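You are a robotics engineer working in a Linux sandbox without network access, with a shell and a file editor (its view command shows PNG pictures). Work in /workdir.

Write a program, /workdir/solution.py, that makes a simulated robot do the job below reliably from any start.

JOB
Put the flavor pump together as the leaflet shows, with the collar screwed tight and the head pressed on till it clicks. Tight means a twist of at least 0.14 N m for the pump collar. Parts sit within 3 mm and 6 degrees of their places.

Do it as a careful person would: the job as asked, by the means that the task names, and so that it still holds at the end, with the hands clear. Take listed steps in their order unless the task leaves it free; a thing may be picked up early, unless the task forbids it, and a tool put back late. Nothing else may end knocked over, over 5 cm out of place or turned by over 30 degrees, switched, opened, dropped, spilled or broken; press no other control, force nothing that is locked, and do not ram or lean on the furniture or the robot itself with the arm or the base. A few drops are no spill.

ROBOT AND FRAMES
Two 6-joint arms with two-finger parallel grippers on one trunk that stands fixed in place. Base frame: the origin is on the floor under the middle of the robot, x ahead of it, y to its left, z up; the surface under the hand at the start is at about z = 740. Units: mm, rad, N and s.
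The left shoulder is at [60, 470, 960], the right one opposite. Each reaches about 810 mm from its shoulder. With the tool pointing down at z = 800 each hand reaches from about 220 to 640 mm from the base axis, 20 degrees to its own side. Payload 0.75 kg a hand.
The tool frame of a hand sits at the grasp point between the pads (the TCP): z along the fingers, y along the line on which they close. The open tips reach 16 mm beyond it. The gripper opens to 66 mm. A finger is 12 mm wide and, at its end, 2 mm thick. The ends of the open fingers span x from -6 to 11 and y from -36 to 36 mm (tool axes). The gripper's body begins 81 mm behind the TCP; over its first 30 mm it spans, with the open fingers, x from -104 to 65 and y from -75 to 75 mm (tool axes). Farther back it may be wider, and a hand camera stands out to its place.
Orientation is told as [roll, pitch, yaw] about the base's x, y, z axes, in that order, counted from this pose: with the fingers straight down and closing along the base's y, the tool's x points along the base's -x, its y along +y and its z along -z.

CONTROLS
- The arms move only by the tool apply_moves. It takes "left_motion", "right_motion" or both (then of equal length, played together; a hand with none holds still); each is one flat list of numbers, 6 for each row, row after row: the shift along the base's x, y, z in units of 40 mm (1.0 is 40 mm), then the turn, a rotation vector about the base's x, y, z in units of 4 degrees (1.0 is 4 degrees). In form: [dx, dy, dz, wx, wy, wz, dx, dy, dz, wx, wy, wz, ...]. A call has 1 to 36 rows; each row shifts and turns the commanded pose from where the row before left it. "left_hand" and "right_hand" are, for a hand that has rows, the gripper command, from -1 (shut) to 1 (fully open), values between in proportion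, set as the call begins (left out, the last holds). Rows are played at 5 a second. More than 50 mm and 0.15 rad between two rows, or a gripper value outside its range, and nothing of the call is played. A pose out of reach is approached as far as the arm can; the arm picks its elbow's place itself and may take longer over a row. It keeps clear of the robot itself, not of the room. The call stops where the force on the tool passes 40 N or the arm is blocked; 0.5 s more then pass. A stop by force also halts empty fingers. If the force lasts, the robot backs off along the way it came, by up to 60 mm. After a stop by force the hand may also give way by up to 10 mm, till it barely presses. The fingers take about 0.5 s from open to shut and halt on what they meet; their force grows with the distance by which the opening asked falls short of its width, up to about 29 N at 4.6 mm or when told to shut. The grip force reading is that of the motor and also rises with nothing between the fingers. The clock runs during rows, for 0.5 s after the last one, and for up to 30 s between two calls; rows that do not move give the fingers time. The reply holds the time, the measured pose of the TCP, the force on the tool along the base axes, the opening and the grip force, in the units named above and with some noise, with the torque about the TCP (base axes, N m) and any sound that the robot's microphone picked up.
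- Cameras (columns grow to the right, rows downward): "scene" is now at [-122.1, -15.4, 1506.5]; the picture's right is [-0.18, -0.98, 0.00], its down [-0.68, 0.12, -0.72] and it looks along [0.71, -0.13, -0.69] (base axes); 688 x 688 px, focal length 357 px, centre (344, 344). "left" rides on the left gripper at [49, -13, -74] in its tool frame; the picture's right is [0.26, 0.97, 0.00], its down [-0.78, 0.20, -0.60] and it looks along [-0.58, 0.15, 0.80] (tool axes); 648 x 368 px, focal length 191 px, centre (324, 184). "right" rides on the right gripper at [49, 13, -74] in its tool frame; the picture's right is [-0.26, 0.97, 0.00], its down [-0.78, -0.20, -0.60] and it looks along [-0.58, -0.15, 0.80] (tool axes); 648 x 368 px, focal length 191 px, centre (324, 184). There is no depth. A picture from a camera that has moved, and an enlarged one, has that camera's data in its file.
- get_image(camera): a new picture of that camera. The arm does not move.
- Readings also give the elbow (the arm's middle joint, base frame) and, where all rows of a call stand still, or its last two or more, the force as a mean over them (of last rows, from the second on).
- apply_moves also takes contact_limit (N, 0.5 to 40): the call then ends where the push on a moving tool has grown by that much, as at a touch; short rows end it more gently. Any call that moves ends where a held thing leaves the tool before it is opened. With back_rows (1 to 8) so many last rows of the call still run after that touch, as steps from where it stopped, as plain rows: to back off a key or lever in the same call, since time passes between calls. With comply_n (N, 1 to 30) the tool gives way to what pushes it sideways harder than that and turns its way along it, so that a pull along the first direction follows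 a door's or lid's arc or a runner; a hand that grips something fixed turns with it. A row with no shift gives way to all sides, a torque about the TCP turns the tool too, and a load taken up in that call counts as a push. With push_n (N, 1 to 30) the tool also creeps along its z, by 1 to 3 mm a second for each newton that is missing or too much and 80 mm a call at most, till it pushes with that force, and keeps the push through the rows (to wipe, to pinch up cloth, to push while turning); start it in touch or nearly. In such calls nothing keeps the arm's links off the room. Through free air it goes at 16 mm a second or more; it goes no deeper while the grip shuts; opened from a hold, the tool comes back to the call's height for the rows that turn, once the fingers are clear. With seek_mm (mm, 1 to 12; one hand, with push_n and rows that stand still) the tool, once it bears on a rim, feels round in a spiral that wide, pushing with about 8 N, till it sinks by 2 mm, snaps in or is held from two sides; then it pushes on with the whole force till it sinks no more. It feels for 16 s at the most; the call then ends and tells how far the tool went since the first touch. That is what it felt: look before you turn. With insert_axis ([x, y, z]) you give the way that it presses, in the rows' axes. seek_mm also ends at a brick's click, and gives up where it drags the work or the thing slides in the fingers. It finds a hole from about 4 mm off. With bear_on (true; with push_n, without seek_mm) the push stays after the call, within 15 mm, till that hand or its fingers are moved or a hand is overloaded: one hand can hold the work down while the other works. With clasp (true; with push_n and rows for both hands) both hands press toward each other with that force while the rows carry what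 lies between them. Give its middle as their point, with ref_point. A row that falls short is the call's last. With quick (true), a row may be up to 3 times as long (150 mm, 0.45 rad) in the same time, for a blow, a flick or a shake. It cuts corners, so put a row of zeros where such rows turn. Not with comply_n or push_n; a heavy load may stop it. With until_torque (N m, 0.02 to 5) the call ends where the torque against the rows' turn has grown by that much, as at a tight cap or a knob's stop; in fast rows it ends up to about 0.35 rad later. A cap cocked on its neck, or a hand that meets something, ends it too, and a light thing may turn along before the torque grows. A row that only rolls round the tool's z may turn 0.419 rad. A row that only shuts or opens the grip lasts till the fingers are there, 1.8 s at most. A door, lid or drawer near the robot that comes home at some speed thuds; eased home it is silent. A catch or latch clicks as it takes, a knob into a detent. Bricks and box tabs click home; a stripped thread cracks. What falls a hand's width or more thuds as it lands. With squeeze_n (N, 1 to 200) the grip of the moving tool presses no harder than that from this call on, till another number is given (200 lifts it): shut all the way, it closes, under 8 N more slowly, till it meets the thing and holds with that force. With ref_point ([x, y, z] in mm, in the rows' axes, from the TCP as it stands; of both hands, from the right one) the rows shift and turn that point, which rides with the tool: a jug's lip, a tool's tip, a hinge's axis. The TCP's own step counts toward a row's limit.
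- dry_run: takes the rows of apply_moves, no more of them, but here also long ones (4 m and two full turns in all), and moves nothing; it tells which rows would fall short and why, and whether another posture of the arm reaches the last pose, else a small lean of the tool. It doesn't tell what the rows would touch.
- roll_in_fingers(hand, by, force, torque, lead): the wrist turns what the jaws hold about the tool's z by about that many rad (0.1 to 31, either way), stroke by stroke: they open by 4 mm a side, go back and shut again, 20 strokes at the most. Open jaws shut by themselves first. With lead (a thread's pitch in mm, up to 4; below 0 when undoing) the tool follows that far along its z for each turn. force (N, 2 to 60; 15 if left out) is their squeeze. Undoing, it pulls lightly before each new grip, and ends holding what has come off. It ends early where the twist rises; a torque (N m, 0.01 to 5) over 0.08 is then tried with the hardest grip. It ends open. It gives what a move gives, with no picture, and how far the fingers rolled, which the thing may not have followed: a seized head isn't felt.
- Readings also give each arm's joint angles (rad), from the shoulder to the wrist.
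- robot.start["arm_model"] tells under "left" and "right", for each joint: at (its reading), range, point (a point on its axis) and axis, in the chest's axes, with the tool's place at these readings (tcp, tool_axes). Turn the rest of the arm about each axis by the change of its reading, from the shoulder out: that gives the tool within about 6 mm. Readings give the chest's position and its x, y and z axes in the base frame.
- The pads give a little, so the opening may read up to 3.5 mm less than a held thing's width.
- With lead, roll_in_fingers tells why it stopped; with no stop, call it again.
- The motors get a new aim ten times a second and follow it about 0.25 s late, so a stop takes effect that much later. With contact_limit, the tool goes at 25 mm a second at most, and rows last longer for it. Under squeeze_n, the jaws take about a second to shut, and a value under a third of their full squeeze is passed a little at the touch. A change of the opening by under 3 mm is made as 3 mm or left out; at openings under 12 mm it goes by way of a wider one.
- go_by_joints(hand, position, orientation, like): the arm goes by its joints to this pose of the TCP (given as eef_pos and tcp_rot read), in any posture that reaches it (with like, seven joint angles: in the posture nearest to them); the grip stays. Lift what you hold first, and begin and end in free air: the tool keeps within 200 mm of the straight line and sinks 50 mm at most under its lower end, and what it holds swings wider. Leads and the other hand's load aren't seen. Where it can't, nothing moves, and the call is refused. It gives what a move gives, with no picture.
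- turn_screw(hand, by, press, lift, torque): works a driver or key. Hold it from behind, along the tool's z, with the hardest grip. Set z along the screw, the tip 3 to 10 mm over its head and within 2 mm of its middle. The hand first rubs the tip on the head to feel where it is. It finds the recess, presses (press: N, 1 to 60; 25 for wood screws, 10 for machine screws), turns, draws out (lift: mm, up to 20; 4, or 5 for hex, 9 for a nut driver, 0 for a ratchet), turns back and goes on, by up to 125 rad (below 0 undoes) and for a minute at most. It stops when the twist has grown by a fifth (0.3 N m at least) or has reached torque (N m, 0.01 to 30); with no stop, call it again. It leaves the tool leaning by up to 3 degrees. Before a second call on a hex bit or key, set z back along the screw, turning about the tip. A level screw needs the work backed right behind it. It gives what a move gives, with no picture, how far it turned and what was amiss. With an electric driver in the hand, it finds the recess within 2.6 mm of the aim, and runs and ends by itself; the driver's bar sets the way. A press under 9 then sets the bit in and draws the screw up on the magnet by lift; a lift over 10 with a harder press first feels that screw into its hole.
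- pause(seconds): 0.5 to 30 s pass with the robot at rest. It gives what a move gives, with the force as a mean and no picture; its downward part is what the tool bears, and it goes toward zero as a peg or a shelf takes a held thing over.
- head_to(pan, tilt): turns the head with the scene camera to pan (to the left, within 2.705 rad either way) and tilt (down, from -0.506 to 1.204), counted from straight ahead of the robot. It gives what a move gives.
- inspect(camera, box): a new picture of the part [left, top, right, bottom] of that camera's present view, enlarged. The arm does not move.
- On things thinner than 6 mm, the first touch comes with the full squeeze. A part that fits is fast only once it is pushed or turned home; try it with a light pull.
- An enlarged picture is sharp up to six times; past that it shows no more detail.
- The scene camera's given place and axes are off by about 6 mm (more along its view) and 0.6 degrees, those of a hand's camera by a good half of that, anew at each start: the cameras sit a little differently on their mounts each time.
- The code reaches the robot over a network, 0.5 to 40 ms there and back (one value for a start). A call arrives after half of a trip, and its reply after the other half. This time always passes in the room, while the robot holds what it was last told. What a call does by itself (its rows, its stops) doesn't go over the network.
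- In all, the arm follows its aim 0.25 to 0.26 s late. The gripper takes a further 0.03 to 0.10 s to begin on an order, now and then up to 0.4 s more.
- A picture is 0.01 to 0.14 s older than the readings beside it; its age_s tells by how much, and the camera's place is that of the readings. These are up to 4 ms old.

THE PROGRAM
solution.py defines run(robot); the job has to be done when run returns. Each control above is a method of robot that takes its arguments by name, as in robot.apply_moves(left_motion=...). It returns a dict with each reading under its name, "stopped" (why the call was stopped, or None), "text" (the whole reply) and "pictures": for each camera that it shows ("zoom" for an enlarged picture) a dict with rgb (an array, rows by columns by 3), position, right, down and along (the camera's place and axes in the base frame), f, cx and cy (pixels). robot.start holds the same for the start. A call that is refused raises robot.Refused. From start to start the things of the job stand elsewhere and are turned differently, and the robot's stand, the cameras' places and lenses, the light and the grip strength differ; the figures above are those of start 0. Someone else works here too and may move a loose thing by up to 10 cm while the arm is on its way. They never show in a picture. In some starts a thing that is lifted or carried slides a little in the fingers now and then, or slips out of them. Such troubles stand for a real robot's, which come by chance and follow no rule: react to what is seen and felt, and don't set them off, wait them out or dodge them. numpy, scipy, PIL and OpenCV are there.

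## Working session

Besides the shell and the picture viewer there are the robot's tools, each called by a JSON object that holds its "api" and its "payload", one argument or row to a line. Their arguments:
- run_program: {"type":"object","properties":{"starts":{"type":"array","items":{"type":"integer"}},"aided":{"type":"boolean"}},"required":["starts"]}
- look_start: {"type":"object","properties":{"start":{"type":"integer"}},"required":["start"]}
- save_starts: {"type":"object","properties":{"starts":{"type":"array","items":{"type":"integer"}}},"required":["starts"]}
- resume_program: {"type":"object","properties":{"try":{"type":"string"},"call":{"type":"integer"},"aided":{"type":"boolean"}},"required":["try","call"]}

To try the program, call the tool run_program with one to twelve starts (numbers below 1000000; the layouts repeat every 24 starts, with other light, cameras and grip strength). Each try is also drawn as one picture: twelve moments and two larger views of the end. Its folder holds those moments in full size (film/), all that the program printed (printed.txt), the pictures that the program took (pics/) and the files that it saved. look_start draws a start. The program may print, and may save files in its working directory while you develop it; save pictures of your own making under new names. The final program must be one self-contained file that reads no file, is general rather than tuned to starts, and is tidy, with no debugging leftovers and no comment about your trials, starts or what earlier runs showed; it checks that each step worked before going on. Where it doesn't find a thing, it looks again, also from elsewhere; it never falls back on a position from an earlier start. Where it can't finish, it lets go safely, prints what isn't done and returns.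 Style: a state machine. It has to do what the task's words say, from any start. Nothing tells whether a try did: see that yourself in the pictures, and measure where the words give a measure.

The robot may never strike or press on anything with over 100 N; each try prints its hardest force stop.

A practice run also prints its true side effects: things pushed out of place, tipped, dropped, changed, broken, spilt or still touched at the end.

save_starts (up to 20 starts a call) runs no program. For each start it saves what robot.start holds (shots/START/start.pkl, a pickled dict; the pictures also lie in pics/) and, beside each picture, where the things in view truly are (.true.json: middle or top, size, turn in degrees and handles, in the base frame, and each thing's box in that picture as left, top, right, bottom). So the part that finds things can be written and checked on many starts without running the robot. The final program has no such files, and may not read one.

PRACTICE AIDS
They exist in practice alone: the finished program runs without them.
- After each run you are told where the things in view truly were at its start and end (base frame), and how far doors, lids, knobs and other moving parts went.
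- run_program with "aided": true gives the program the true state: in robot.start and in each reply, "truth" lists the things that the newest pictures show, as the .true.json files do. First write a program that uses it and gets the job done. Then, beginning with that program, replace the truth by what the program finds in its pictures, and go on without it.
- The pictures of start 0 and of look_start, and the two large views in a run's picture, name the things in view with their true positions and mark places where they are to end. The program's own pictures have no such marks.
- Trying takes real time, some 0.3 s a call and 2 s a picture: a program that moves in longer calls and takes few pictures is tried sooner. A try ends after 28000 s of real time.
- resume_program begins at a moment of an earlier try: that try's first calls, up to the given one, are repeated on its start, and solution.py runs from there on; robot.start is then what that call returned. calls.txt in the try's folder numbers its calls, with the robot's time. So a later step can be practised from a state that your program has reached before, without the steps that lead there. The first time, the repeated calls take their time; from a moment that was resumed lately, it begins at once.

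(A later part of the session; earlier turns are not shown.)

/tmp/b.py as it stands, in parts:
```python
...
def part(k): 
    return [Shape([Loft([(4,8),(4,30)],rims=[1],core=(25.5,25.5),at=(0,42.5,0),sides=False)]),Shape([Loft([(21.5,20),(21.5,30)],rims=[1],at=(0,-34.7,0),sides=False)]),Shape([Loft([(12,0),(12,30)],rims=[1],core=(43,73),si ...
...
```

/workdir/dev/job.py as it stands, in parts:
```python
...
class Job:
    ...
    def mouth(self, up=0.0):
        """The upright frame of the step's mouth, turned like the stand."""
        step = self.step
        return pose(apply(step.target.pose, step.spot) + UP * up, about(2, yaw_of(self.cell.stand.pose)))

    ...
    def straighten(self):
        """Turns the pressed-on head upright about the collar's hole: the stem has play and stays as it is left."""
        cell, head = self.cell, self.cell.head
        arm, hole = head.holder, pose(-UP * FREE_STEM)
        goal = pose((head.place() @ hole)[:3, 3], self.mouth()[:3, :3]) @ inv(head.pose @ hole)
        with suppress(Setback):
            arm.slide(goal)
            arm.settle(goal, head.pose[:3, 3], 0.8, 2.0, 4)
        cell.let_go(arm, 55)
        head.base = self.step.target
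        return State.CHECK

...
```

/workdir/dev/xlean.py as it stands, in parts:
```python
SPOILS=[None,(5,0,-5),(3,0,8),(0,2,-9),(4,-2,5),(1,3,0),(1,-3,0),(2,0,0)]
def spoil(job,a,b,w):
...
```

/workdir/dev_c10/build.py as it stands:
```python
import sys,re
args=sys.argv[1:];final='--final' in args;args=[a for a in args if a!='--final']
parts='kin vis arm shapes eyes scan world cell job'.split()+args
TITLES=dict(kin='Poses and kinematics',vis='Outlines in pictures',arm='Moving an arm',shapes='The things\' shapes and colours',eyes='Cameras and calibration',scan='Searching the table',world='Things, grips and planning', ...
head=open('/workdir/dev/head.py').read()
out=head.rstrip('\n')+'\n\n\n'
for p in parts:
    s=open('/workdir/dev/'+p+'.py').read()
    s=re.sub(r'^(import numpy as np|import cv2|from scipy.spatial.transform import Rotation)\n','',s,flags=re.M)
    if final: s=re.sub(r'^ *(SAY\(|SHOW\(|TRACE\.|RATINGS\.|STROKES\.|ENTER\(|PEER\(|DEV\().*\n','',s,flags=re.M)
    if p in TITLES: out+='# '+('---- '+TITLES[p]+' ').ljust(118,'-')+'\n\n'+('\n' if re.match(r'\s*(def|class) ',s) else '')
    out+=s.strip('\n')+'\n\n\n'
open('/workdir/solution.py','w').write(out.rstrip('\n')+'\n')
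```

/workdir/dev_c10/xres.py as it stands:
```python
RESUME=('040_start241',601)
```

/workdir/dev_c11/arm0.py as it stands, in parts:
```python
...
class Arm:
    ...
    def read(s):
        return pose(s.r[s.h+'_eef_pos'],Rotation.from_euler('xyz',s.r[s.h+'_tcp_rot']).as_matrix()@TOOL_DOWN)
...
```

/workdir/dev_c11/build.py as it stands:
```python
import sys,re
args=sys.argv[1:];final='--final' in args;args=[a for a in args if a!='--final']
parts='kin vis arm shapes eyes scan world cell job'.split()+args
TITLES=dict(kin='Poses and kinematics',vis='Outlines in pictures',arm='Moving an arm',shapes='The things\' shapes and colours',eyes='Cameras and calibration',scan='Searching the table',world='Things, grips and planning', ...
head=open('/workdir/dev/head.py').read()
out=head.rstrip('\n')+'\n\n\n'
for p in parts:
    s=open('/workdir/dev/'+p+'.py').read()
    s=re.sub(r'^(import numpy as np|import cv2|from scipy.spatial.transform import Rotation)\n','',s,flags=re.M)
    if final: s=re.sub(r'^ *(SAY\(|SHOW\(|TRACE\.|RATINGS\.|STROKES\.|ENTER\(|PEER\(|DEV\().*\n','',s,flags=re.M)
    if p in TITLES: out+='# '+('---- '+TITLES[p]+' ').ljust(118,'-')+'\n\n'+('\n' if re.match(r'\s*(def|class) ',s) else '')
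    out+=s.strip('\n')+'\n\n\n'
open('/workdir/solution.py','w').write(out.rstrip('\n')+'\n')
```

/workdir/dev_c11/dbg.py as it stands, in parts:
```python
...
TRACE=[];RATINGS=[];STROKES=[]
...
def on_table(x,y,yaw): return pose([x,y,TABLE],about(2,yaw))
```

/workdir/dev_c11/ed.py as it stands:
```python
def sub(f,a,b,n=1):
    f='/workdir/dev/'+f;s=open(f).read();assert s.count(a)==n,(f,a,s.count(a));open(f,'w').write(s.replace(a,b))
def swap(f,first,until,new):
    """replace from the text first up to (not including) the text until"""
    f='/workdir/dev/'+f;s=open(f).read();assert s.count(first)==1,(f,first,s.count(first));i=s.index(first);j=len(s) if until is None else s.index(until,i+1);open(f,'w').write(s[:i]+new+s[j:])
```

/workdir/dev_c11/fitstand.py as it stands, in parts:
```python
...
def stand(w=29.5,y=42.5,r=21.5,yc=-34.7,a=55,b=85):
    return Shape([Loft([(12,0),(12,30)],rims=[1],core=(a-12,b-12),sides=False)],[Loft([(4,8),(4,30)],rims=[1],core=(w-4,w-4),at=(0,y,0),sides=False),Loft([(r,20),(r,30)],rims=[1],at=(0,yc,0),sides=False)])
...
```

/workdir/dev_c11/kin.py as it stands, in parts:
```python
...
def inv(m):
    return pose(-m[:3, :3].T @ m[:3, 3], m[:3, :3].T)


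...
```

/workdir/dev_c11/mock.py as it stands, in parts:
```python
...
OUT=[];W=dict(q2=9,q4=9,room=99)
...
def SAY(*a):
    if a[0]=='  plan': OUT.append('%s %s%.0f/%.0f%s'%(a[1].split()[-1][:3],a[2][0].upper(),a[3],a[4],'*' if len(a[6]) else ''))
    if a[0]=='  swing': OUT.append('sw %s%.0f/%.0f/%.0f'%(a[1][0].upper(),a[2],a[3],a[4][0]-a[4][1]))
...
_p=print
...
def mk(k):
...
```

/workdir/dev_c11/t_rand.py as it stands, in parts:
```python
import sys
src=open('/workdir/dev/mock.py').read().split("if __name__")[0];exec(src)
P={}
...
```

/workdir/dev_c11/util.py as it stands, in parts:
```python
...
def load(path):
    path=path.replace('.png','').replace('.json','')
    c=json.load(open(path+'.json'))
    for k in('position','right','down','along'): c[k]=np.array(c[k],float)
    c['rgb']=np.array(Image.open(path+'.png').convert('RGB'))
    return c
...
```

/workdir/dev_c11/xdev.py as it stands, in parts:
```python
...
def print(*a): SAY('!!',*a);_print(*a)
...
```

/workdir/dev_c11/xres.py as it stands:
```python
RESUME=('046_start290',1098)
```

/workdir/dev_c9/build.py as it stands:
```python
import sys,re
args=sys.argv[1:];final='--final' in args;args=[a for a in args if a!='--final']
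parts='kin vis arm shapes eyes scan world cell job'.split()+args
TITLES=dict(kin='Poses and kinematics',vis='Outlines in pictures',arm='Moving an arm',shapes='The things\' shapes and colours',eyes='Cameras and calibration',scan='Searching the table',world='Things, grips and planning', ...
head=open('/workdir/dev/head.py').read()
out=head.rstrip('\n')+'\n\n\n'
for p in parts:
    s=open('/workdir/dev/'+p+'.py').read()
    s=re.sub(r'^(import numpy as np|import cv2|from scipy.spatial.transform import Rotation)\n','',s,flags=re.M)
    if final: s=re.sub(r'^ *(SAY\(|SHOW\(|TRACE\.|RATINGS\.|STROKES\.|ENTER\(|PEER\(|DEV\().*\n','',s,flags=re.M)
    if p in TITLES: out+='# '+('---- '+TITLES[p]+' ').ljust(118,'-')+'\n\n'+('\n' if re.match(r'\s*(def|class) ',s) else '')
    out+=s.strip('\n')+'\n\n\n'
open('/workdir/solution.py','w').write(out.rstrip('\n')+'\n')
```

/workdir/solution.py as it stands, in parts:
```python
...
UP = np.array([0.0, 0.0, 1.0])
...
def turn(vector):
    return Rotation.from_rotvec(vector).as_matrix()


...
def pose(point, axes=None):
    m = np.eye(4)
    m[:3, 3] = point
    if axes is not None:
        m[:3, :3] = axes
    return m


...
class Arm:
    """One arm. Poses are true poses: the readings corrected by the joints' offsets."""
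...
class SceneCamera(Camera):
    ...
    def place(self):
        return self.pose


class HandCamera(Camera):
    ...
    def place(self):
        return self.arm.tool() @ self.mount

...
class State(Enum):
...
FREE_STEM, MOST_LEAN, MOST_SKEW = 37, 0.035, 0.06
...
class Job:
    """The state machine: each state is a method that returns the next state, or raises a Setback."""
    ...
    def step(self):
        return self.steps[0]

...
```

{"api": "resume_program", "payload": {
  "try": "045_start274",
  "call": 918,
  "aided": true
}}

```text
start 274: the program ran to its end; ended at 2584 s after 1009 calls; force stops 0; side effects: none; picture: runs/054_start274/film.png
truly, at the start (base frame, mm): pump stand middle [477.0, -46.0, 755.0], turned -91.0 degrees; square pump jar middle [641.0, 66.0, 792.0], turned -74.0 degrees; pump barrel middle [673.0, -198.0, 801.0], turned -118.0 degrees; return spring middle [649.0, -242.0, 781.0], turned -118.0 degrees; pump plunger middle [629.0, -282.0, 800.0], turned -118.0 degrees; dose ring middle [523.0, -166.0, 747.0], turned -71.0 degrees; dosing cup middle [445.0, 143.0, 766.0], turned -93.0 degrees; pump collar middle [503.0, 236.0, 757.0], turned -114.0 degrees; pump head middle [358.0, -240.0, 754.0], turned -40.0 degrees; drying block middle [640.0, -260.0, 757.0], turned -118.0 degrees
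truly, at the end (base frame, mm): pump stand middle [477.0, -46.0, 755.0], turned -91.0 degrees; square pump jar middle [519.0, -48.0, 800.0], turned -91.0 degrees; pump barrel middle [518.0, -48.0, 814.0], turned -94.0 degrees; pump plunger middle [518.0, -48.0, 886.0], turned -72.0 degrees; dose ring middle [518.0, -48.0, 880.0], turned -123.0 degrees; dosing cup middle [443.0, -46.0, 786.0], turned -149.0 degrees; pump collar middle [519.0, -48.0, 856.0], turned -75.0 degrees; pump head middle [485.0, -47.0, 923.0], turned -91.0 degrees; drying block middle [640.0, -260.0, 757.0], turned -118.0 degrees; flavor pump leaflet middle [827.0, -50.0, 873.0], turned -90.0 degrees
None [ 2.6 0.07 -0.34] t3/2 y-91.0 -> [ 2.47 0.07 -0.42] t3/2 y-91.0 -> [ 1.7 0.19 -0.08] t2/2 y-91.0 [485.0, -47.0, 922.0]
(5, 0, -5) [ 6.04 -0.59 -5.58] t6/6 y-96.0 -> [ 1.34 0.11 -0.3 ] t1/1 y-91.0 [485.0, -47.0, 922.0]
(3, 0, 8) [ 5.72 -0.48 7.01] t6/5 y-84.0 -> [4.01 1.03 3.79] t4/4 y-87.0 -> [ 3.03 -0.14 5.5 ] t3/3 y-85.0 -> [2.31 0.01 0.03] t2/2 y-91.0 -> [ 0.5 -0.3 -0.23] t1/0 y-91.0 [486.0, -46.0, 922.0]
(0, 2, -9) [ 3.54 0.12 -10.92] t4/4 y-102.0 -> [0.47 0.23 1.59] t1/1 y-89.0 [485.0, -47.0, 922.0]
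(4, -2, 5) [ 5.75 -0.86 4. ] t6/6 y-87.0 -> [ 3.9 0.11 -0.01] t4/4 y-91.0 -> [4.12 0.01 3.08] t4/4 y-88.0 -> [1.94 0.36 0.49] t2/2 y-90.0 [485.0, -47.0, 922.0]
(1, 3, 0) [ 4.07 2.24 -0.9 ] t5/5 y-92.0 -> [0.89 0.08 0.95] t1/1 y-90.0 [485.0, -47.0, 922.0]
(1, -3, 0) [ 4.21 -1.3 -0.12] t5/4 y-91.0 -> [1.63 0.15 0.07] t2/1 y-91.0 [484.0, -47.0, 922.0]
(2, 0, 0) [ 4.25 -0.72 -1.43] t4/4 y-92.0 -> [ 2.97 -0.4 0.39] t3/3 y-90.0 -> [ 0.29 0.06 -0.16] t0/0 y-91.0 [485.0, -47.0, 923.0]
```

```bash
cd /workdir/dev; echo "RESUME=('046_start321',948)" > xres.py; python3 build.py xdev xres xlean; echo built
```

```text
built
```

{"api": "resume_program", "payload": {
  "try": "046_start321",
  "call": 948,
  "aided": true
}}

```text
start 321: the program ran to its end; ended at 2516 s after 708 calls; force stops 0; side effects: none; picture: runs/055_start321/film.png
truly, at the start (base frame, mm): pump stand middle [569.0, -59.0, 755.0], turned -82.0 degrees; square pump jar middle [477.0, 62.0, 792.0], turned -99.0 degrees; pump barrel middle [563.0, -200.0, 801.0], turned -81.0 degrees; return spring middle [570.0, -249.0, 781.0], turned -81.0 degrees; pump plunger middle [577.0, -294.0, 800.0], turned -81.0 degrees; dose ring middle [468.0, -156.0, 747.0], turned -127.0 degrees; dosing cup middle [381.0, 34.0, 766.0], turned -68.0 degrees; pump collar middle [573.0, 93.0, 757.0], turned -125.0 degrees; pump head middle [491.0, -357.0, 754.0], turned 5.0 degrees; drying block middle [573.0, -269.0, 757.0], turned -81.0 degrees
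truly, at the end (base frame, mm): pump stand middle [569.0, -59.0, 755.0], turned -82.0 degrees; square pump jar middle [610.0, -55.0, 800.0], turned -82.0 degrees; pump barrel middle [611.0, -55.0, 814.0], turned -51.0 degrees; pump plunger middle [609.0, -55.0, 886.0], turned -6.0 degrees; dose ring middle [610.0, -55.0, 880.0], turned -61.0 degrees; dosing cup middle [535.0, -65.0, 786.0], turned -67.0 degrees; pump collar middle [610.0, -55.0, 856.0], turned -56.0 degrees; pump head middle [575.0, -60.0, 922.0], turned -82.0 degrees; drying block middle [574.0, -270.0, 757.0], turned -81.0 degrees; flavor pump leaflet middle [810.0, -120.0, 873.0], turned -85.0 degrees
None [ 1.4 -0.5 1.71] t2/1 y-80.0 [578.0, -60.0, 922.0]
(5, 0, -5) [ 6.18 -0.21 -5.47] t6/6 y-87.0 -> [ 1.18 -0.13 -0.05] t1/1 y-82.0 [577.0, -58.0, 922.0]
(3, 0, 8) [ 3.9 -0.33 8.53] t4/4 y-74.0 -> [2.47 0.17 0.34] t2/2 y-82.0 -> [ 3.7 -0.43 -0.04] t4/3 y-82.0 -> [3.56 0.36 0.26] t3/3 y-82.0 -> [ 0.23 -0.28 -0.05] t1/0 y-82.0 [577.0, -59.0, 923.0]
(0, 2, -9) [ 3.31 -0.59 -9.19] t3/3 y-91.0 -> [ 0.32 0.02 -0.04] t0/0 y-82.0 [577.0, -59.0, 923.0]
(4, -2, 5) [ 2.2 -0.77 5.4 ] t3/3 y-77.0 -> [0.27 0.17 0.21] t0/0 y-82.0 [577.0, -60.0, 923.0]
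(1, 3, 0) [ 2.59 0.79 -0.64] t3/3 y-83.0 -> [0.34 0.23 0.46] t0/0 y-82.0 [577.0, -60.0, 923.0]
(1, -3, 0) [5.02 0.09 0.29] t5/5 y-82.0 -> [ 0.12 -0.35 -0.08] t1/0 y-82.0 [577.0, -59.0, 923.0]
(2, 0, 0) [ 1.94 -0.42 0.33] t2/2 y-82.0 [575.0, -60.0, 922.0]
```

```bash
cd /workdir; cat > /tmp/rel3.py <<'E'
import re,pickle,numpy as np
from scipy.spatial.transform import Rotation as Ro
np.set_printoptions(precision=1,suppress=True,linewidth=200)
rows=[]
for run,yaw in (('054_start274',-91),('055_start321',-82)):
    t=open(f'runs/{run}/say.txt').read()
    se=[np.array(m.split(),float) for m in re.findall(r'seated \[.*?\] \[(.*?)\]',t)]
    P=pickle.load(open(f'runs/{run}/log.pkl','rb'))['plays'];P=[p for p in P if p['side']=='right']
    a=np.radians(yaw);R=np.array([[np.cos(a),np.sin(a),0],[-np.sin(a),np.cos(a),0],[0,0,1]])
    rel=[i for i,p in enumerate(P) if abs(p['kw'].get('right_hand',9)-(55/33-1))<1e-6 and P[i-1]['gap']<36]
    print(len(rel),len(se))
    for k,i in enumerate(rel):
        if not k: continue
        j=max(n for n in range(i) if P[n]['kw'].get('right_hand')==-1)
        T0,T1=P[j]['tool'],P[i-1]['tool'];D=T1@np.linalg.inv(T0)
        hole=np.append(T0[:3,3]+T0[:3,2]*4-[0,0,61],1)
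        rot=np.degrees(R@Ro.from_matrix(D[:3,:3]).as_rotvec());sh=R@((D@hole-hole)[:3]);so=R@(P[i]['tool'][:3,3]-T1[:3,3])
        if rot[0]<-1: rows.append([se[k][0],se[k-1][0],rot[0],se[k][0]-se[k-1][0]-rot[0],*sh,*so,P[i-1]['push'],P[j]['gap'],P[i-1]['gap'],se[k][2]])
A=np.array(rows);print('after before turned resid | shift xyz | on opening xyz | push gap gap yaw');print(A[np.argsort(A[:,0])]);np.set_printoptions(precision=2);print(np.corrcoef(A.T)[0])
E
python3 /tmp/rel3.py
```

```text
23 23
17 17
after before turned resid | shift xyz | on opening xyz | push gap gap yaw
[[ 0.1  5.  -5.2  0.3  0.4  0.4 -0.2  0.4  0.7  1.  -0.9 32.2 32.2 -0.1]
 [ 0.2  3.6 -3.8  0.4 -0.1 -0.4 -0.4  0.1  0.3  0.9 -0.8 32.2 32.2 -0.1]
 [ 0.3  2.2 -2.3  0.3 -0.2  0.1 -0.2  0.4  0.9  2.4  0.3 32.2 32.2  0.2]
 [ 0.3  3.  -2.8  0.1 -0.1 -0.5  0.3 -0.3 -0.4 -0.2 -1.  31.6 31.6 -0.2]
 [ 0.3  3.3 -3.6  0.6  1.1  0.4 -0.5 -1.1 -1.1 -0.1  1.9 32.4 32.4 -0. ]
 [ 0.3  2.6 -2.5  0.3  0.7  0.2  0.5  0.5  1.1  1.  -0.4 32.2 32.2  0.5]
 [ 0.5  3.5 -3.3  0.2  1.  -0.1 -0.3 -0.4  1.2  1.5 -0.4 31.5 31.4  1.6]
 [ 0.5  2.3 -2.5  0.7  0.2  0.2 -0.5  1.1  0.6 -0.2  1.3 31.4 31.4 -0.2]
 [ 0.9  4.1 -4.7  1.5  0.9 -0.3  0.2  0.6  0.7  0.6  0.4 31.4 31.4  0.9]
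 [ 1.2  6.2 -6.   1.   0.5  0.6  0.8  0.1 -0.8 -0.7  1.1 32.4 32.4 -0.1]
 [ 1.3  6.  -5.9  1.2  1.1 -0.   0.2  0.   0.7  0.5 -0.5 31.6 31.6 -0.3]
 [ 1.6  4.2 -3.9  1.3  0.4 -0.1  0.8 -0.   0.4  1.1 -0.2 31.6 31.6  0.1]
 [ 1.7  2.5 -2.4  1.6  0.4 -0.  -0.5 -0.3 -0.6  0.1 -0.2 31.4 31.4 -0.1]
 [ 1.9  4.1 -4.2  2.  -0.   0.5  1.1  0.4  0.3 -0.4 -0.  31.  31.   0.5]
 [ 2.3  3.  -3.   2.3 -0.   0.5 -1.  -1.2 -0.7  0.2 -0.2 32.  32.   0. ]
 [ 2.5  2.6 -2.6  2.5 -0.8  0.3 -0.8 -0.7 -1.   0.   1.  31.6 31.6 -0.4]
 [ 2.5  3.9 -4.   2.6 -0.   0.2  0.  -0.3 -0.4  0.1  0.2 32.2 32.2  0.3]
 [ 3.   4.2 -4.3  3.   0.8 -0.4  0.7 -0.   0.2  0.5 -1.8 31.6 31.6  0.4]
 [ 3.   4.  -3.6  2.6 -0.8  0.   1.4  0.4  1.   0.2  0.5 31.4 31.4  5.5]
 [ 3.6  3.7 -3.5  3.4  0.2  1.3  0.6 -0.1  0.4  0.2 -0.7 32.2 32.2  0.3]
 [ 3.7  2.5 -2.5  3.7  0.6  0.5  0.8  0.3  0.4  1.  -1.3 32.2 32.2 -0. ]
 [ 3.9  5.8 -5.3  3.4  0.5  2.   1.1 -0.   0.1  0.3 -0.5 32.2 32.2 -0. ]
 [ 4.   5.7 -5.   3.3 -0.4  0.3  0.6 -0.3 -0.1  0.2 -1.1 30.7 30.7  3.8]
 [ 4.1  3.9 -3.4  3.6 -0.2  0.9  0.6  0.1  0.   0.3  0.6 32.1 32.1  3.1]]
[ 1.    0.25 -0.12  0.98 -0.31  0.55  0.48 -0.14 -0.18 -0.25 -0.24 -0.14 -0.13  0.43]
```

```bash
cd /workdir/dev; python3 - <<'E'
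from ed import *
sub('job.py',"""        \"\"\"Turns the pressed-on head upright about the collar's hole: the stem has play and stays as it is left.\"\"\"
""","""        \"\"\"Turns the pressed-on head upright about the collar's hole: the stem has play and stays as it is left.

        It is drawn a little down and towards the spout, so that the spout's weight finds no play left to take up.
        \"\"\"
""")
sub('job.py',"""        goal = pose((head.place() @ hole)[:3, 3], self.mouth()[:3, :3]) @ inv(head.pose @ hole)
""","""        goal = pose((head.place() @ hole)[:3, 3], self.mouth()[:3, :3]) @ pose([0, -1, -1]) @ inv(head.pose @ hole)
""")
sub('xlean.py',"SPOILS=[None,(5,0,-5),(3,0,8),(0,2,-9),(4,-2,5),(1,3,0),(1,-3,0),(2,0,0)]","SPOILS=[None,(5,0,-5),(3,0,8),(3,0,0),(4,-2,5),(2,3,0),(2,-3,0),(3,0,0)]")
E
python3 build.py xdev xres xlean; python3 -m py_compile ../solution.py && echo built
```

```text
built
```

{"api": "resume_program", "payload": {
  "try": "046_start321",
  "call": 948,
  "aided": true
}}

```text
start 321: the program ran to its end; ended at 2768 s after 882 calls; force stops 0; side effects: none; picture: runs/056_start321/film.png
truly, at the start (base frame, mm): pump stand middle [569.0, -59.0, 755.0], turned -82.0 degrees; square pump jar middle [477.0, 62.0, 792.0], turned -99.0 degrees; pump barrel middle [563.0, -200.0, 801.0], turned -81.0 degrees; return spring middle [570.0, -249.0, 781.0], turned -81.0 degrees; pump plunger middle [577.0, -294.0, 800.0], turned -81.0 degrees; dose ring middle [468.0, -156.0, 747.0], turned -127.0 degrees; dosing cup middle [381.0, 34.0, 766.0], turned -68.0 degrees; pump collar middle [573.0, 93.0, 757.0], turned -125.0 degrees; pump head middle [491.0, -357.0, 754.0], turned 5.0 degrees; drying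 block middle [573.0, -269.0, 757.0], turned -81.0 degrees
truly, at the end (base frame, mm): pump stand middle [569.0, -59.0, 755.0], turned -82.0 degrees; square pump jar middle [610.0, -55.0, 800.0], turned -82.0 degrees; pump barrel middle [610.0, -55.0, 814.0], turned -59.0 degrees; pump plunger middle [610.0, -55.0, 886.0], turned -6.0 degrees; dose ring middle [610.0, -54.0, 880.0], turned -61.0 degrees; dosing cup middle [535.0, -65.0, 786.0], turned -67.0 degrees; pump collar middle [610.0, -55.0, 856.0], turned -56.0 degrees; pump head middle [577.0, -59.0, 923.0], turned -82.0 degrees; drying block middle [574.0, -270.0, 757.0], turned -81.0 degrees; flavor pump leaflet middle [810.0, -120.0, 873.0], turned -85.0 degrees
None [ 5.08 -0.82 1.59] t5/5 y-80.0 -> [ 0.71 -0.43 -0.26] t1/0 y-82.0 [578.0, -59.0, 922.0]
(5, 0, -5) [ 5.63 -0.6 -4.92] t6/6 y-87.0 -> [ 0.36 -0.18 -0.1 ] t1/1 y-82.0 [578.0, -59.0, 923.0]
(3, 0, 8) [ 4.55 -0.42 8.39] t5/5 y-74.0 -> [ 0.63 -0.11 0.3 ] t1/1 y-82.0 [577.0, -60.0, 922.0]
(3, 0, 0) [3.95 0.11 0.26] t4/4 y-82.0 -> [ 2.66 0.1 -0.47] t3/3 y-82.0 -> [ 3.12 -0.27 -0.02] t3/3 y-82.0 -> [ 0.49 -0.3 0.28] t1/1 y-82.0 [577.0, -59.0, 923.0]
(4, -2, 5) [ 4.42 -1.86 5.34] t5/5 y-77.0 -> [ 0.09 -0.39 0.01] t1/0 y-82.0 [578.0, -58.0, 923.0]
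(2, 3, 0) [2.3 2. 0.3] t3/3 y-82.0 -> [0.34 0.12 0.48] t0/0 y-81.0 [577.0, -59.0, 923.0]
(2, -3, 0) [ 4.62 -1.35 0.59] t5/5 y-81.0 -> [ 1.98 -0.34 0.26] t2/2 y-82.0 -> [ 2.16 -0.07 0.35] t2/3 y-82.0 -> [ 1.58 0.18 -0.18] t2/2 y-82.0 [575.0, -59.0, 922.0]
(3, 0, 0) [4.62 0.03 0.65] t5/5 y-81.0 -> [ 2.14 0.05 -0.16] t2/3 y-82.0 -> [ 0.11 -0.13 0.02] t1/1 y-82.0 [577.0, -59.0, 923.0]
```

```bash
cd /workdir/dev; echo "RESUME=('045_start274',918)" > xres.py; python3 build.py xdev xres xlean; echo built
```

```text
built
```

{"api": "resume_program", "payload": {
  "try": "045_start274",
  "call": 918,
  "aided": true
}}

```text
start 274: the program ran to its end; ended at 2205 s after 700 calls; force stops 0; side effects: none; picture: runs/057_start274/film.png
truly, at the start (base frame, mm): pump stand middle [477.0, -46.0, 755.0], turned -91.0 degrees; square pump jar middle [641.0, 66.0, 792.0], turned -74.0 degrees; pump barrel middle [673.0, -198.0, 801.0], turned -118.0 degrees; return spring middle [649.0, -242.0, 781.0], turned -118.0 degrees; pump plunger middle [629.0, -282.0, 800.0], turned -118.0 degrees; dose ring middle [523.0, -166.0, 747.0], turned -71.0 degrees; dosing cup middle [445.0, 143.0, 766.0], turned -93.0 degrees; pump collar middle [503.0, 236.0, 757.0], turned -114.0 degrees; pump head middle [358.0, -240.0, 754.0], turned -40.0 degrees; drying block middle [640.0, -260.0, 757.0], turned -118.0 degrees
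truly, at the end (base frame, mm): pump stand middle [477.0, -46.0, 755.0], turned -91.0 degrees; square pump jar middle [519.0, -48.0, 800.0], turned -91.0 degrees; pump barrel middle [519.0, -48.0, 814.0], turned -94.0 degrees; pump plunger middle [518.0, -48.0, 886.0], turned -71.0 degrees; dose ring middle [519.0, -48.0, 880.0], turned -112.0 degrees; dosing cup middle [443.0, -46.0, 786.0], turned -149.0 degrees; pump collar middle [519.0, -48.0, 856.0], turned -75.0 degrees; pump head middle [485.0, -48.0, 922.0], turned -91.0 degrees; drying block middle [640.0, -260.0, 757.0], turned -118.0 degrees; flavor pump leaflet middle [827.0, -50.0, 873.0], turned -90.0 degrees
None [ 1.86 -0.25 -0.31] t2/2 y-91.0 [485.0, -46.0, 922.0]
(5, 0, -5) [ 1.87 -0.16 -7. ] t2/2 y-98.0 -> [0.45 0.04 0.48] t0/0 y-90.0 [485.0, -46.0, 922.0]
(3, 0, 8) [ 5.24 -0.9 7.7 ] t5/5 y-83.0 -> [-0.06 0.19 0.69] t0/0 y-90.0 [485.0, -47.0, 923.0]
(3, 0, 0) [2.97 0.58 0.09] t3/3 y-91.0 -> [ 0.04 0.44 -0.26] t0/1 y-91.0 [485.0, -47.0, 923.0]
(4, -2, 5) [ 4.86 -0.77 4.59] t5/5 y-86.0 -> [ 1.61 -0.44 0.18] t2/2 y-91.0 [484.0, -47.0, 922.0]
(2, 3, 0) [ 4.21 2.1 -1.72] t5/5 y-92.0 -> [ 1.05 -0.02 -0.45] t1/1 y-91.0 [484.0, -47.0, 922.0]
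(2, -3, 0) [ 2.35 -1.44 -0.63] t3/3 y-91.0 -> [-0.04 -0.33 0.09] t1/1 y-91.0 [485.0, -47.0, 923.0]
(3, 0, 0) [ 3.87 0.2 -0.26] t4/4 y-91.0 -> [2.44 1.57 5.11] t3/3 y-86.0 -> [1.32 0.31 0.37] t1/2 y-91.0 [485.0, -48.0, 922.0]
```

```bash
cd /workdir/dev; python3 build.py --final; cd ..; python3 -m py_compile solution.py && awk 'length>120' solution.py | wc -l; grep -c "SAY\|TRACE\|truth" solution.py; diff cand_048.py solution.py; cp solution.py cand_058.py; rm -rf dev_c12; cp -r dev dev_c12; ls runs | grep -c "start\(494\|495\|497\|498\|500\|501\|502\|490\|489\|481\)$"; cd dev; head -12 mock.py | cut -c1-200
```

```text
0
0
1842a1843
>     STRAIGHTEN = auto()
1869a1871
> FREE_STEM, MOST_LEAN, MOST_SKEW = 37, 0.035, 0.06
1871c1873
< MOST_SETBACKS, MOST_STATES = 9, 250
---
> MOST_SETBACKS, MOST_RETOUCHES, MOST_STATES = 9, 4, 250
1890c1892
<         self.setbacks, self.failed, self.spot = 0, [], None
---
>         self.setbacks, self.retouches, self.failed, self.spot = 0, 0, [], None
1968c1970
<             return State.PRESS
---
>             return State.STRAIGHTEN if self.clicked else State.PRESS
2062c2064
<         level = self.tool_at(arm.miss(self.tool_at(0), foot)[2] * -1)
---
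>         level = self.tool_at(-arm.miss(self.tool_at(0), foot)[2])
2064,2066c2066,2068
<             arm.slide(level)
<         if not self.clicked:
<             self.clicked = arm.bear_down(self.tool_at(-self.step.depth - 5), foot, HARDEST_PRESS)
---
>             with suppress(Setback):
>                 arm.slide(level)
>         self.clicked = arm.bear_down(self.tool_at(-self.step.depth - 5), foot, HARDEST_PRESS)
2071a2074,2088
>     def straighten(self):
>         """Turns the pressed-on head upright about the collar's hole: the stem has play and stays as it is left.
> 
>         It is drawn a little down and towards the spout, so that the spout's weight finds no play left to take up.
>         """
>         cell, head = self.cell, self.cell.head
>         arm, hole = head.holder, pose(-UP * FREE_STEM)
>         goal = pose((head.place() @ hole)[:3, 3], self.mouth()[:3, :3]) @ pose([0, -1, -1]) @ inv(head.pose @ hole)
>         with suppress(Setback):
>             arm.slide(goal)
>             arm.settle(goal, head.pose[:3, 3], 0.8, 2.0, 4)
>         cell.let_go(arm, 55)
>         head.base = self.step.target
>         return State.CHECK
> 
2080,2082c2097,2101
<         spreads = {part: [2.5, 2.5, 6, 0.03, 0.03, 0.08 if part is cell.head else 0.015],
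<                    stand: [3, 3, 1.5, 0.005, 0.005, 0.04]}
<         found = cell.refine([cell.shoot(arm, points) for arm in eyes], spreads, eyes[0])
---
>         spreads, guesses = {part: [2.5, 2.5, 6, 0.03, 0.03, 0.015], stand: [3, 3, 1.5, 0.005, 0.005, 0.04]}, []
>         if part is cell.head:
>             part.pivot, spreads[part][3:] = pose(-UP * FREE_STEM), (0.06, 0.04, 0.1)
>             guesses = [(0, 0, 0, lean, 0, skew) for lean in (0, 0.08) for skew in (-0.12, 0, 0.12) if lean or skew]
>         found = cell.refine([cell.shoot(arm, points) for arm in eyes], spreads, eyes[0], guesses)
2104,2105c2123,2127
<         sits = np.hypot(*off[:2]) < 5 and off[2] < 3 and np.abs(off[3:]).max() < 0.085
<         if not sits or part is cell.head and not self.clicked and self.setbacks < 2:
---
>         neat = self.clicked and np.hypot(*off[3:5]) < MOST_LEAN and abs(off[5]) < MOST_SKEW
>         if part is cell.head and not neat and self.retouches < MOST_RETOUCHES:
>             self.retouches += 1
>             return State.PICK
>         if np.hypot(*off[:2]) > 5 or off[2] > 3 or np.abs(off[3:]).max() > 0.085:
0
exec(open('/workdir/dev/dbg.py').read())
class R:
    class Refused(Exception): pass
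OUT=[];W=dict(q2=9,q4=9,room=99)
def _anchor(s):
    s.way=np.zeros(6)
    if not hasattr(s,'q'): s.q=np.delete(s.reading('joint angles'),2);s.g=66
Arm.anchor=_anchor;Arm.joints=lambda s:s.q.copy();Arm.gap=lambda s:s.g;Arm.park=Arm.relax=lambda s:None
def _follow(s,path,speed=1,**k):
    for q in path:
        if q[2]<W['q2']: W['q2'],W['w2']=q[2],W['state']
        if q[4]<W['q4']: W['q4'],W['w4']=q[4],W['state']
```

```bash
cd /workdir/dev; sed -n '12,70p' mock.py | cut -c1-260; cat dbg.py | head -12 | cut -c1-200; ls ../shots | sort -n | tr '\n' ' '
```

```text
        if q[4]<W['q4']: W['q4'],W['w4']=q[4],W['state']
    s.q=path[-1];return True
Arm.follow=_follow
def _settle(s,goal,*a,**k): s.slide(goal);return 0.0
Arm.settle=Arm.sink=_settle;Arm.bear_down=lambda *a:True;Arm.push=lambda s:0
def _grip(s,gap,**k):
    s.g=gap if gap else (45 if W['state'].startswith('SCREW') else W['width'])-2
    s.link.readings[s.side+'_torque']=[0,0,0.5 if W['n']>4 else 0];W['n']+=W['state'].startswith('SCREW');return s.g
Arm.grip=_grip
_take=Cell.take
def _tk(c,plan): W['width']=plan.grip.width;return _take(c,plan)
Cell.take=_tk
Cell.shoot=lambda *a:None
Cell.refine=lambda s,pics,spreads,lead,g=():{t:(t.pose,np.ones(len(pics))) for t in spreads}
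Cell.survey=lambda s,*a:s.rest(*s.arms) or [];Cell.calibrate=Cell.level=lambda s:None
def SAY(*a):
    if a[0]=='  plan': OUT.append('%s %s%.0f/%.0f%s'%(a[1].split()[-1][:3],a[2][0].upper(),a[3],a[4],'*' if len(a[6]) else ''))
    if a[0]=='  swing': OUT.append('sw %s%.0f/%.0f/%.0f'%(a[1][0].upper(),a[2],a[3],a[4][0]-a[4][1]))
def ENTER(job,state): W['state']=state.name+' '+(job.step.part.name if job.steps else '')
def _inb(c,part):
    for arm in sorted(c.arms, key=lambda a: np.linalg.norm(a.kin.shoulder - c.barrel.pose[:3, 3])):
        c.rest(c.other(arm))
        if c.peer(arm,apply(c.barrel.pose,UP*110)): return True
    OUT.append('nopeer');return True
Cell.in_barrel=_inb
_w=Cell.watch
def _watch(*a):
    ok=_w(*a)
    if not ok: OUT.append('nowatch')
    return ok
Cell.watch=_watch
_p=print
def print(*a):
    if 'put together' not in a[0]: OUT.append('<%s: %s>'%(W['state'],a[0][:60]))
def mk(k):
    r=R();r.start=pickle.load(open(f'/workdir/shots/{k}/start.pkl','rb'));job=Job(r);c=job.cell;T={}
    for f in glob.glob(f'/workdir/shots/{k}/pics/*.true.json'):
        j=json.load(open(f));j=j if isinstance(j,list) else j['things'];T.update({t['name']:t for t in j})
    for t in c.things[:7]:
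        if NAMES[t.name] in T:
            u=T[NAMES[t.name]];c.note(t,on_table(*u['centre'][:2],np.radians(u['yaw']))@pose([0,32.3*(t is c.head),0]))
        else: c.note(t,on_table(*dict(collar=(540,230),cup=(420,130),jar=(620,170),head=(400,-200)).get(t.name,(400,-100)),0));OUT.append('?'+t.name)
    return job
if __name__=='__main__':
  MOST_SETBACKS=1
  for k in [int(a) for a in sys.argv[1:]]:
    OUT.clear();W.update(q2=9,q4=9,n=0,state='');job=W['job']=mk(k);t0=time.time();job.run()
    _p(k,' | '.join(OUT),'q2 %.2f %s q4 %.2f %s'%(W['q2'],W['w2'],W['q4'],W['w4']),'%.0fs'%(time.time()-t0))
import traceback
import sys,os,pickle,glob,json,time,re
exec(open('/workdir/dev/head.py').read())
from PIL import Image
np.set_printoptions(precision=2,suppress=True,linewidth=170)
for _m in('kin','vis','arm','shapes','eyes','scan','world','cell','job'): exec(compile(open(f'/workdir/dev/{_m}.py').read(),f'/workdir/dev/{_m}.py','exec'))
TRACE=[];RATINGS=[];STROKES=[]
def SAY(*a): print(*[round(float(v),2) if isinstance(v,(float,np.floating)) else v for v in a])
def SHOW(*a): pass
ENTER=PEER=DEV=SHOW
NAMES={'stand':'pump stand','drying block':'drying block','jar':'square pump jar','barrel':'pump barrel','ball':'valve ball','spring':'return spring','plunger':'pump plunger','collar':'pump collar','d
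def save(im,p='/tmp/m.png'): Image.fromarray(im).save(p)
0 1 2 3 4 5 6 7 8 9 10 11 12 13 
```

```bash
cd /workdir/dev; cat > t_lean.py <<'E'
src=open('/workdir/dev/mock.py').read();exec(src[:src.index("if __name__")])
MOST_SETBACKS=2
rng=np.random.default_rng(int(sys.argv[1]))
_seat=Job.seating
def seating(job,seat):
    p=_seat(job,seat)
    if job.step.part is job.cell.head and job.retouches<2:
        h=pose(-UP*FREE_STEM);p=p@h@pose([0,0,0],turn(np.radians([rng.uniform(2.5,6),rng.uniform(-2,2),rng.uniform(-8,8)])))@inv(h)
    return p
Job.seating=seating
_sl=Arm.slide
def sl(s,g,**k):
    try: _sl(s,g,**k)
    except Setback: OUT.append('NOSLIDE '+W['state']);raise
Arm.slide=sl
for k in range(6):
    OUT.clear();W.update(q2=9,q4=9,n=0,state='');job=mk(int(rng.integers(14)));c=job.cell
    x,y,a=rng.choice([460,520,560,580]),rng.choice([-95,-50,-10,10]),rng.choice([-120,-90,-60])
    c.stand.pose=on_table(x,y,np.radians(a))
    for s in job.steps[:-1]: s.part.pose,s.part.base=c.stand.pose@pose(s.seat),s.target
    job.steps=job.steps[-1:];job.calibrated=True;W['state']='x'
    job.run(State.SURVEY);_p(x,y,a,' | '.join(OUT)[:200],'retouches',job.retouches,'left',len(job.steps))
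E
for i in 1 2 3 4; do (timeout 500 python3 t_lean.py $i > /tmp/tl$i.txt 2>&1 &) ; done; sleep 100; wait; cat /tmp/tl[1-4].txt | cut -c1-220 | head -40; pgrep -f t_lean.py | wc -l; cmp ../solution.py ../cand_058.py && echo same
```

```text
520 -95 -120 hea R3/35 | hea R1/41 | hea R1/42 retouches 2 left 0
520 -95 -90 hea R4/35 | hea R2/43 | hea R2/43 retouches 2 left 0
580 10 -60 hea R6/35* | hea L10/50 | hea L8/63 | hea L10/62 retouches 2 left 0
520 10 -60 hea R9/50 | hea L4/52 | hea L4/53 retouches 2 left 0
560 -50 -60 hea R9/50 | hea R6/60 | hea R6/59 retouches 2 left 0
580 -50 -90 hea R8/50 | hea R7/58 | hea R7/64 retouches 2 left 0
6
same
```

```bash
for i in $(seq 80); do pgrep -f "python3 t_lean.py" >/dev/null || break; sleep 5; done; cat /tmp/tl[1-4].txt | cut -c1-220 | head -40; pgrep -fa "t_lean" | head
```

```text
560 10 -60 hea R4/30* | hea L6/50 | hea L6/61 | hea L6/62 retouches 2 left 0
560 -95 -120 hea R8/40 | hea R2/49 | hea R2/48 retouches 2 left 0
460 -50 -90 hea R3/35 | hea R1/41 | hea R1/42 retouches 2 left 0
580 -95 -60 ?drying block | hea R12/50 | hea R5/54 | hea R5/56 retouches 2 left 0
560 -50 -60 hea R8/50 | hea R6/55 | hea R7/64 retouches 2 left 0
560 10 -60 hea R4/30* | hea L6/50 | hea L7/64 | hea L7/63 retouches 2 left 0
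520 -95 -120 hea R3/35 | hea R1/41 | hea R1/42 retouches 2 left 0
520 -95 -90 hea R4/35 | hea R2/43 | hea R2/43 retouches 2 left 0
580 10 -60 hea R6/35* | hea L10/50 | hea L8/63 | hea L10/62 retouches 2 left 0
520 10 -60 hea R9/50 | hea L4/52 | hea L4/53 retouches 2 left 0
560 -50 -60 hea R9/50 | hea R6/60 | hea R6/59 retouches 2 left 0
580 -50 -90 hea R8/50 | hea R7/58 | hea R7/64 retouches 2 left 0
460 -95 -120 hea R2/25 | hea R1/33 | hea R1/32 retouches 2 left 0
560 -95 -120 hea R8/40 | hea R2/48 | hea R3/43 retouches 2 left 0
520 -50 -90 hea R4/45 | hea R3/49 | hea R3/50 retouches 2 left 0
580 -10 -90 hea R16/55 | hea R12/64 | hea R12/64 retouches 2 left 0
560 -10 -60 hea R5/35* | hea L9/50 | hea L8/62 | hea L8/63 retouches 2 left 0
580 10 -90 hea R4/20* | hea L16/55 | hea L12/69 | hea L12/62 retouches 2 left 0
580 10 -90 ?drying block | hea R3/15* | hea L16/55 | hea L14/66 | hea L12/61 retouches 2 left 0
580 -95 -90 hea R10/50 | hea R4/55 | hea R5/56 retouches 2 left 0
580 -10 -60 ?drying block | hea R5/30* | hea L20/55 | hea R17/68 | hea L12/63 retouches 2 left 0
520 -50 -90 hea R5/45 | hea R3/50 | hea R3/47 retouches 2 left 0
580 -10 -90 hea R16/55 | hea R12/69 | hea R12/64 retouches 2 left 0
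560 -95 -60 hea R6/45 | hea R3/53 | hea R4/52 retouches 2 left 0
```

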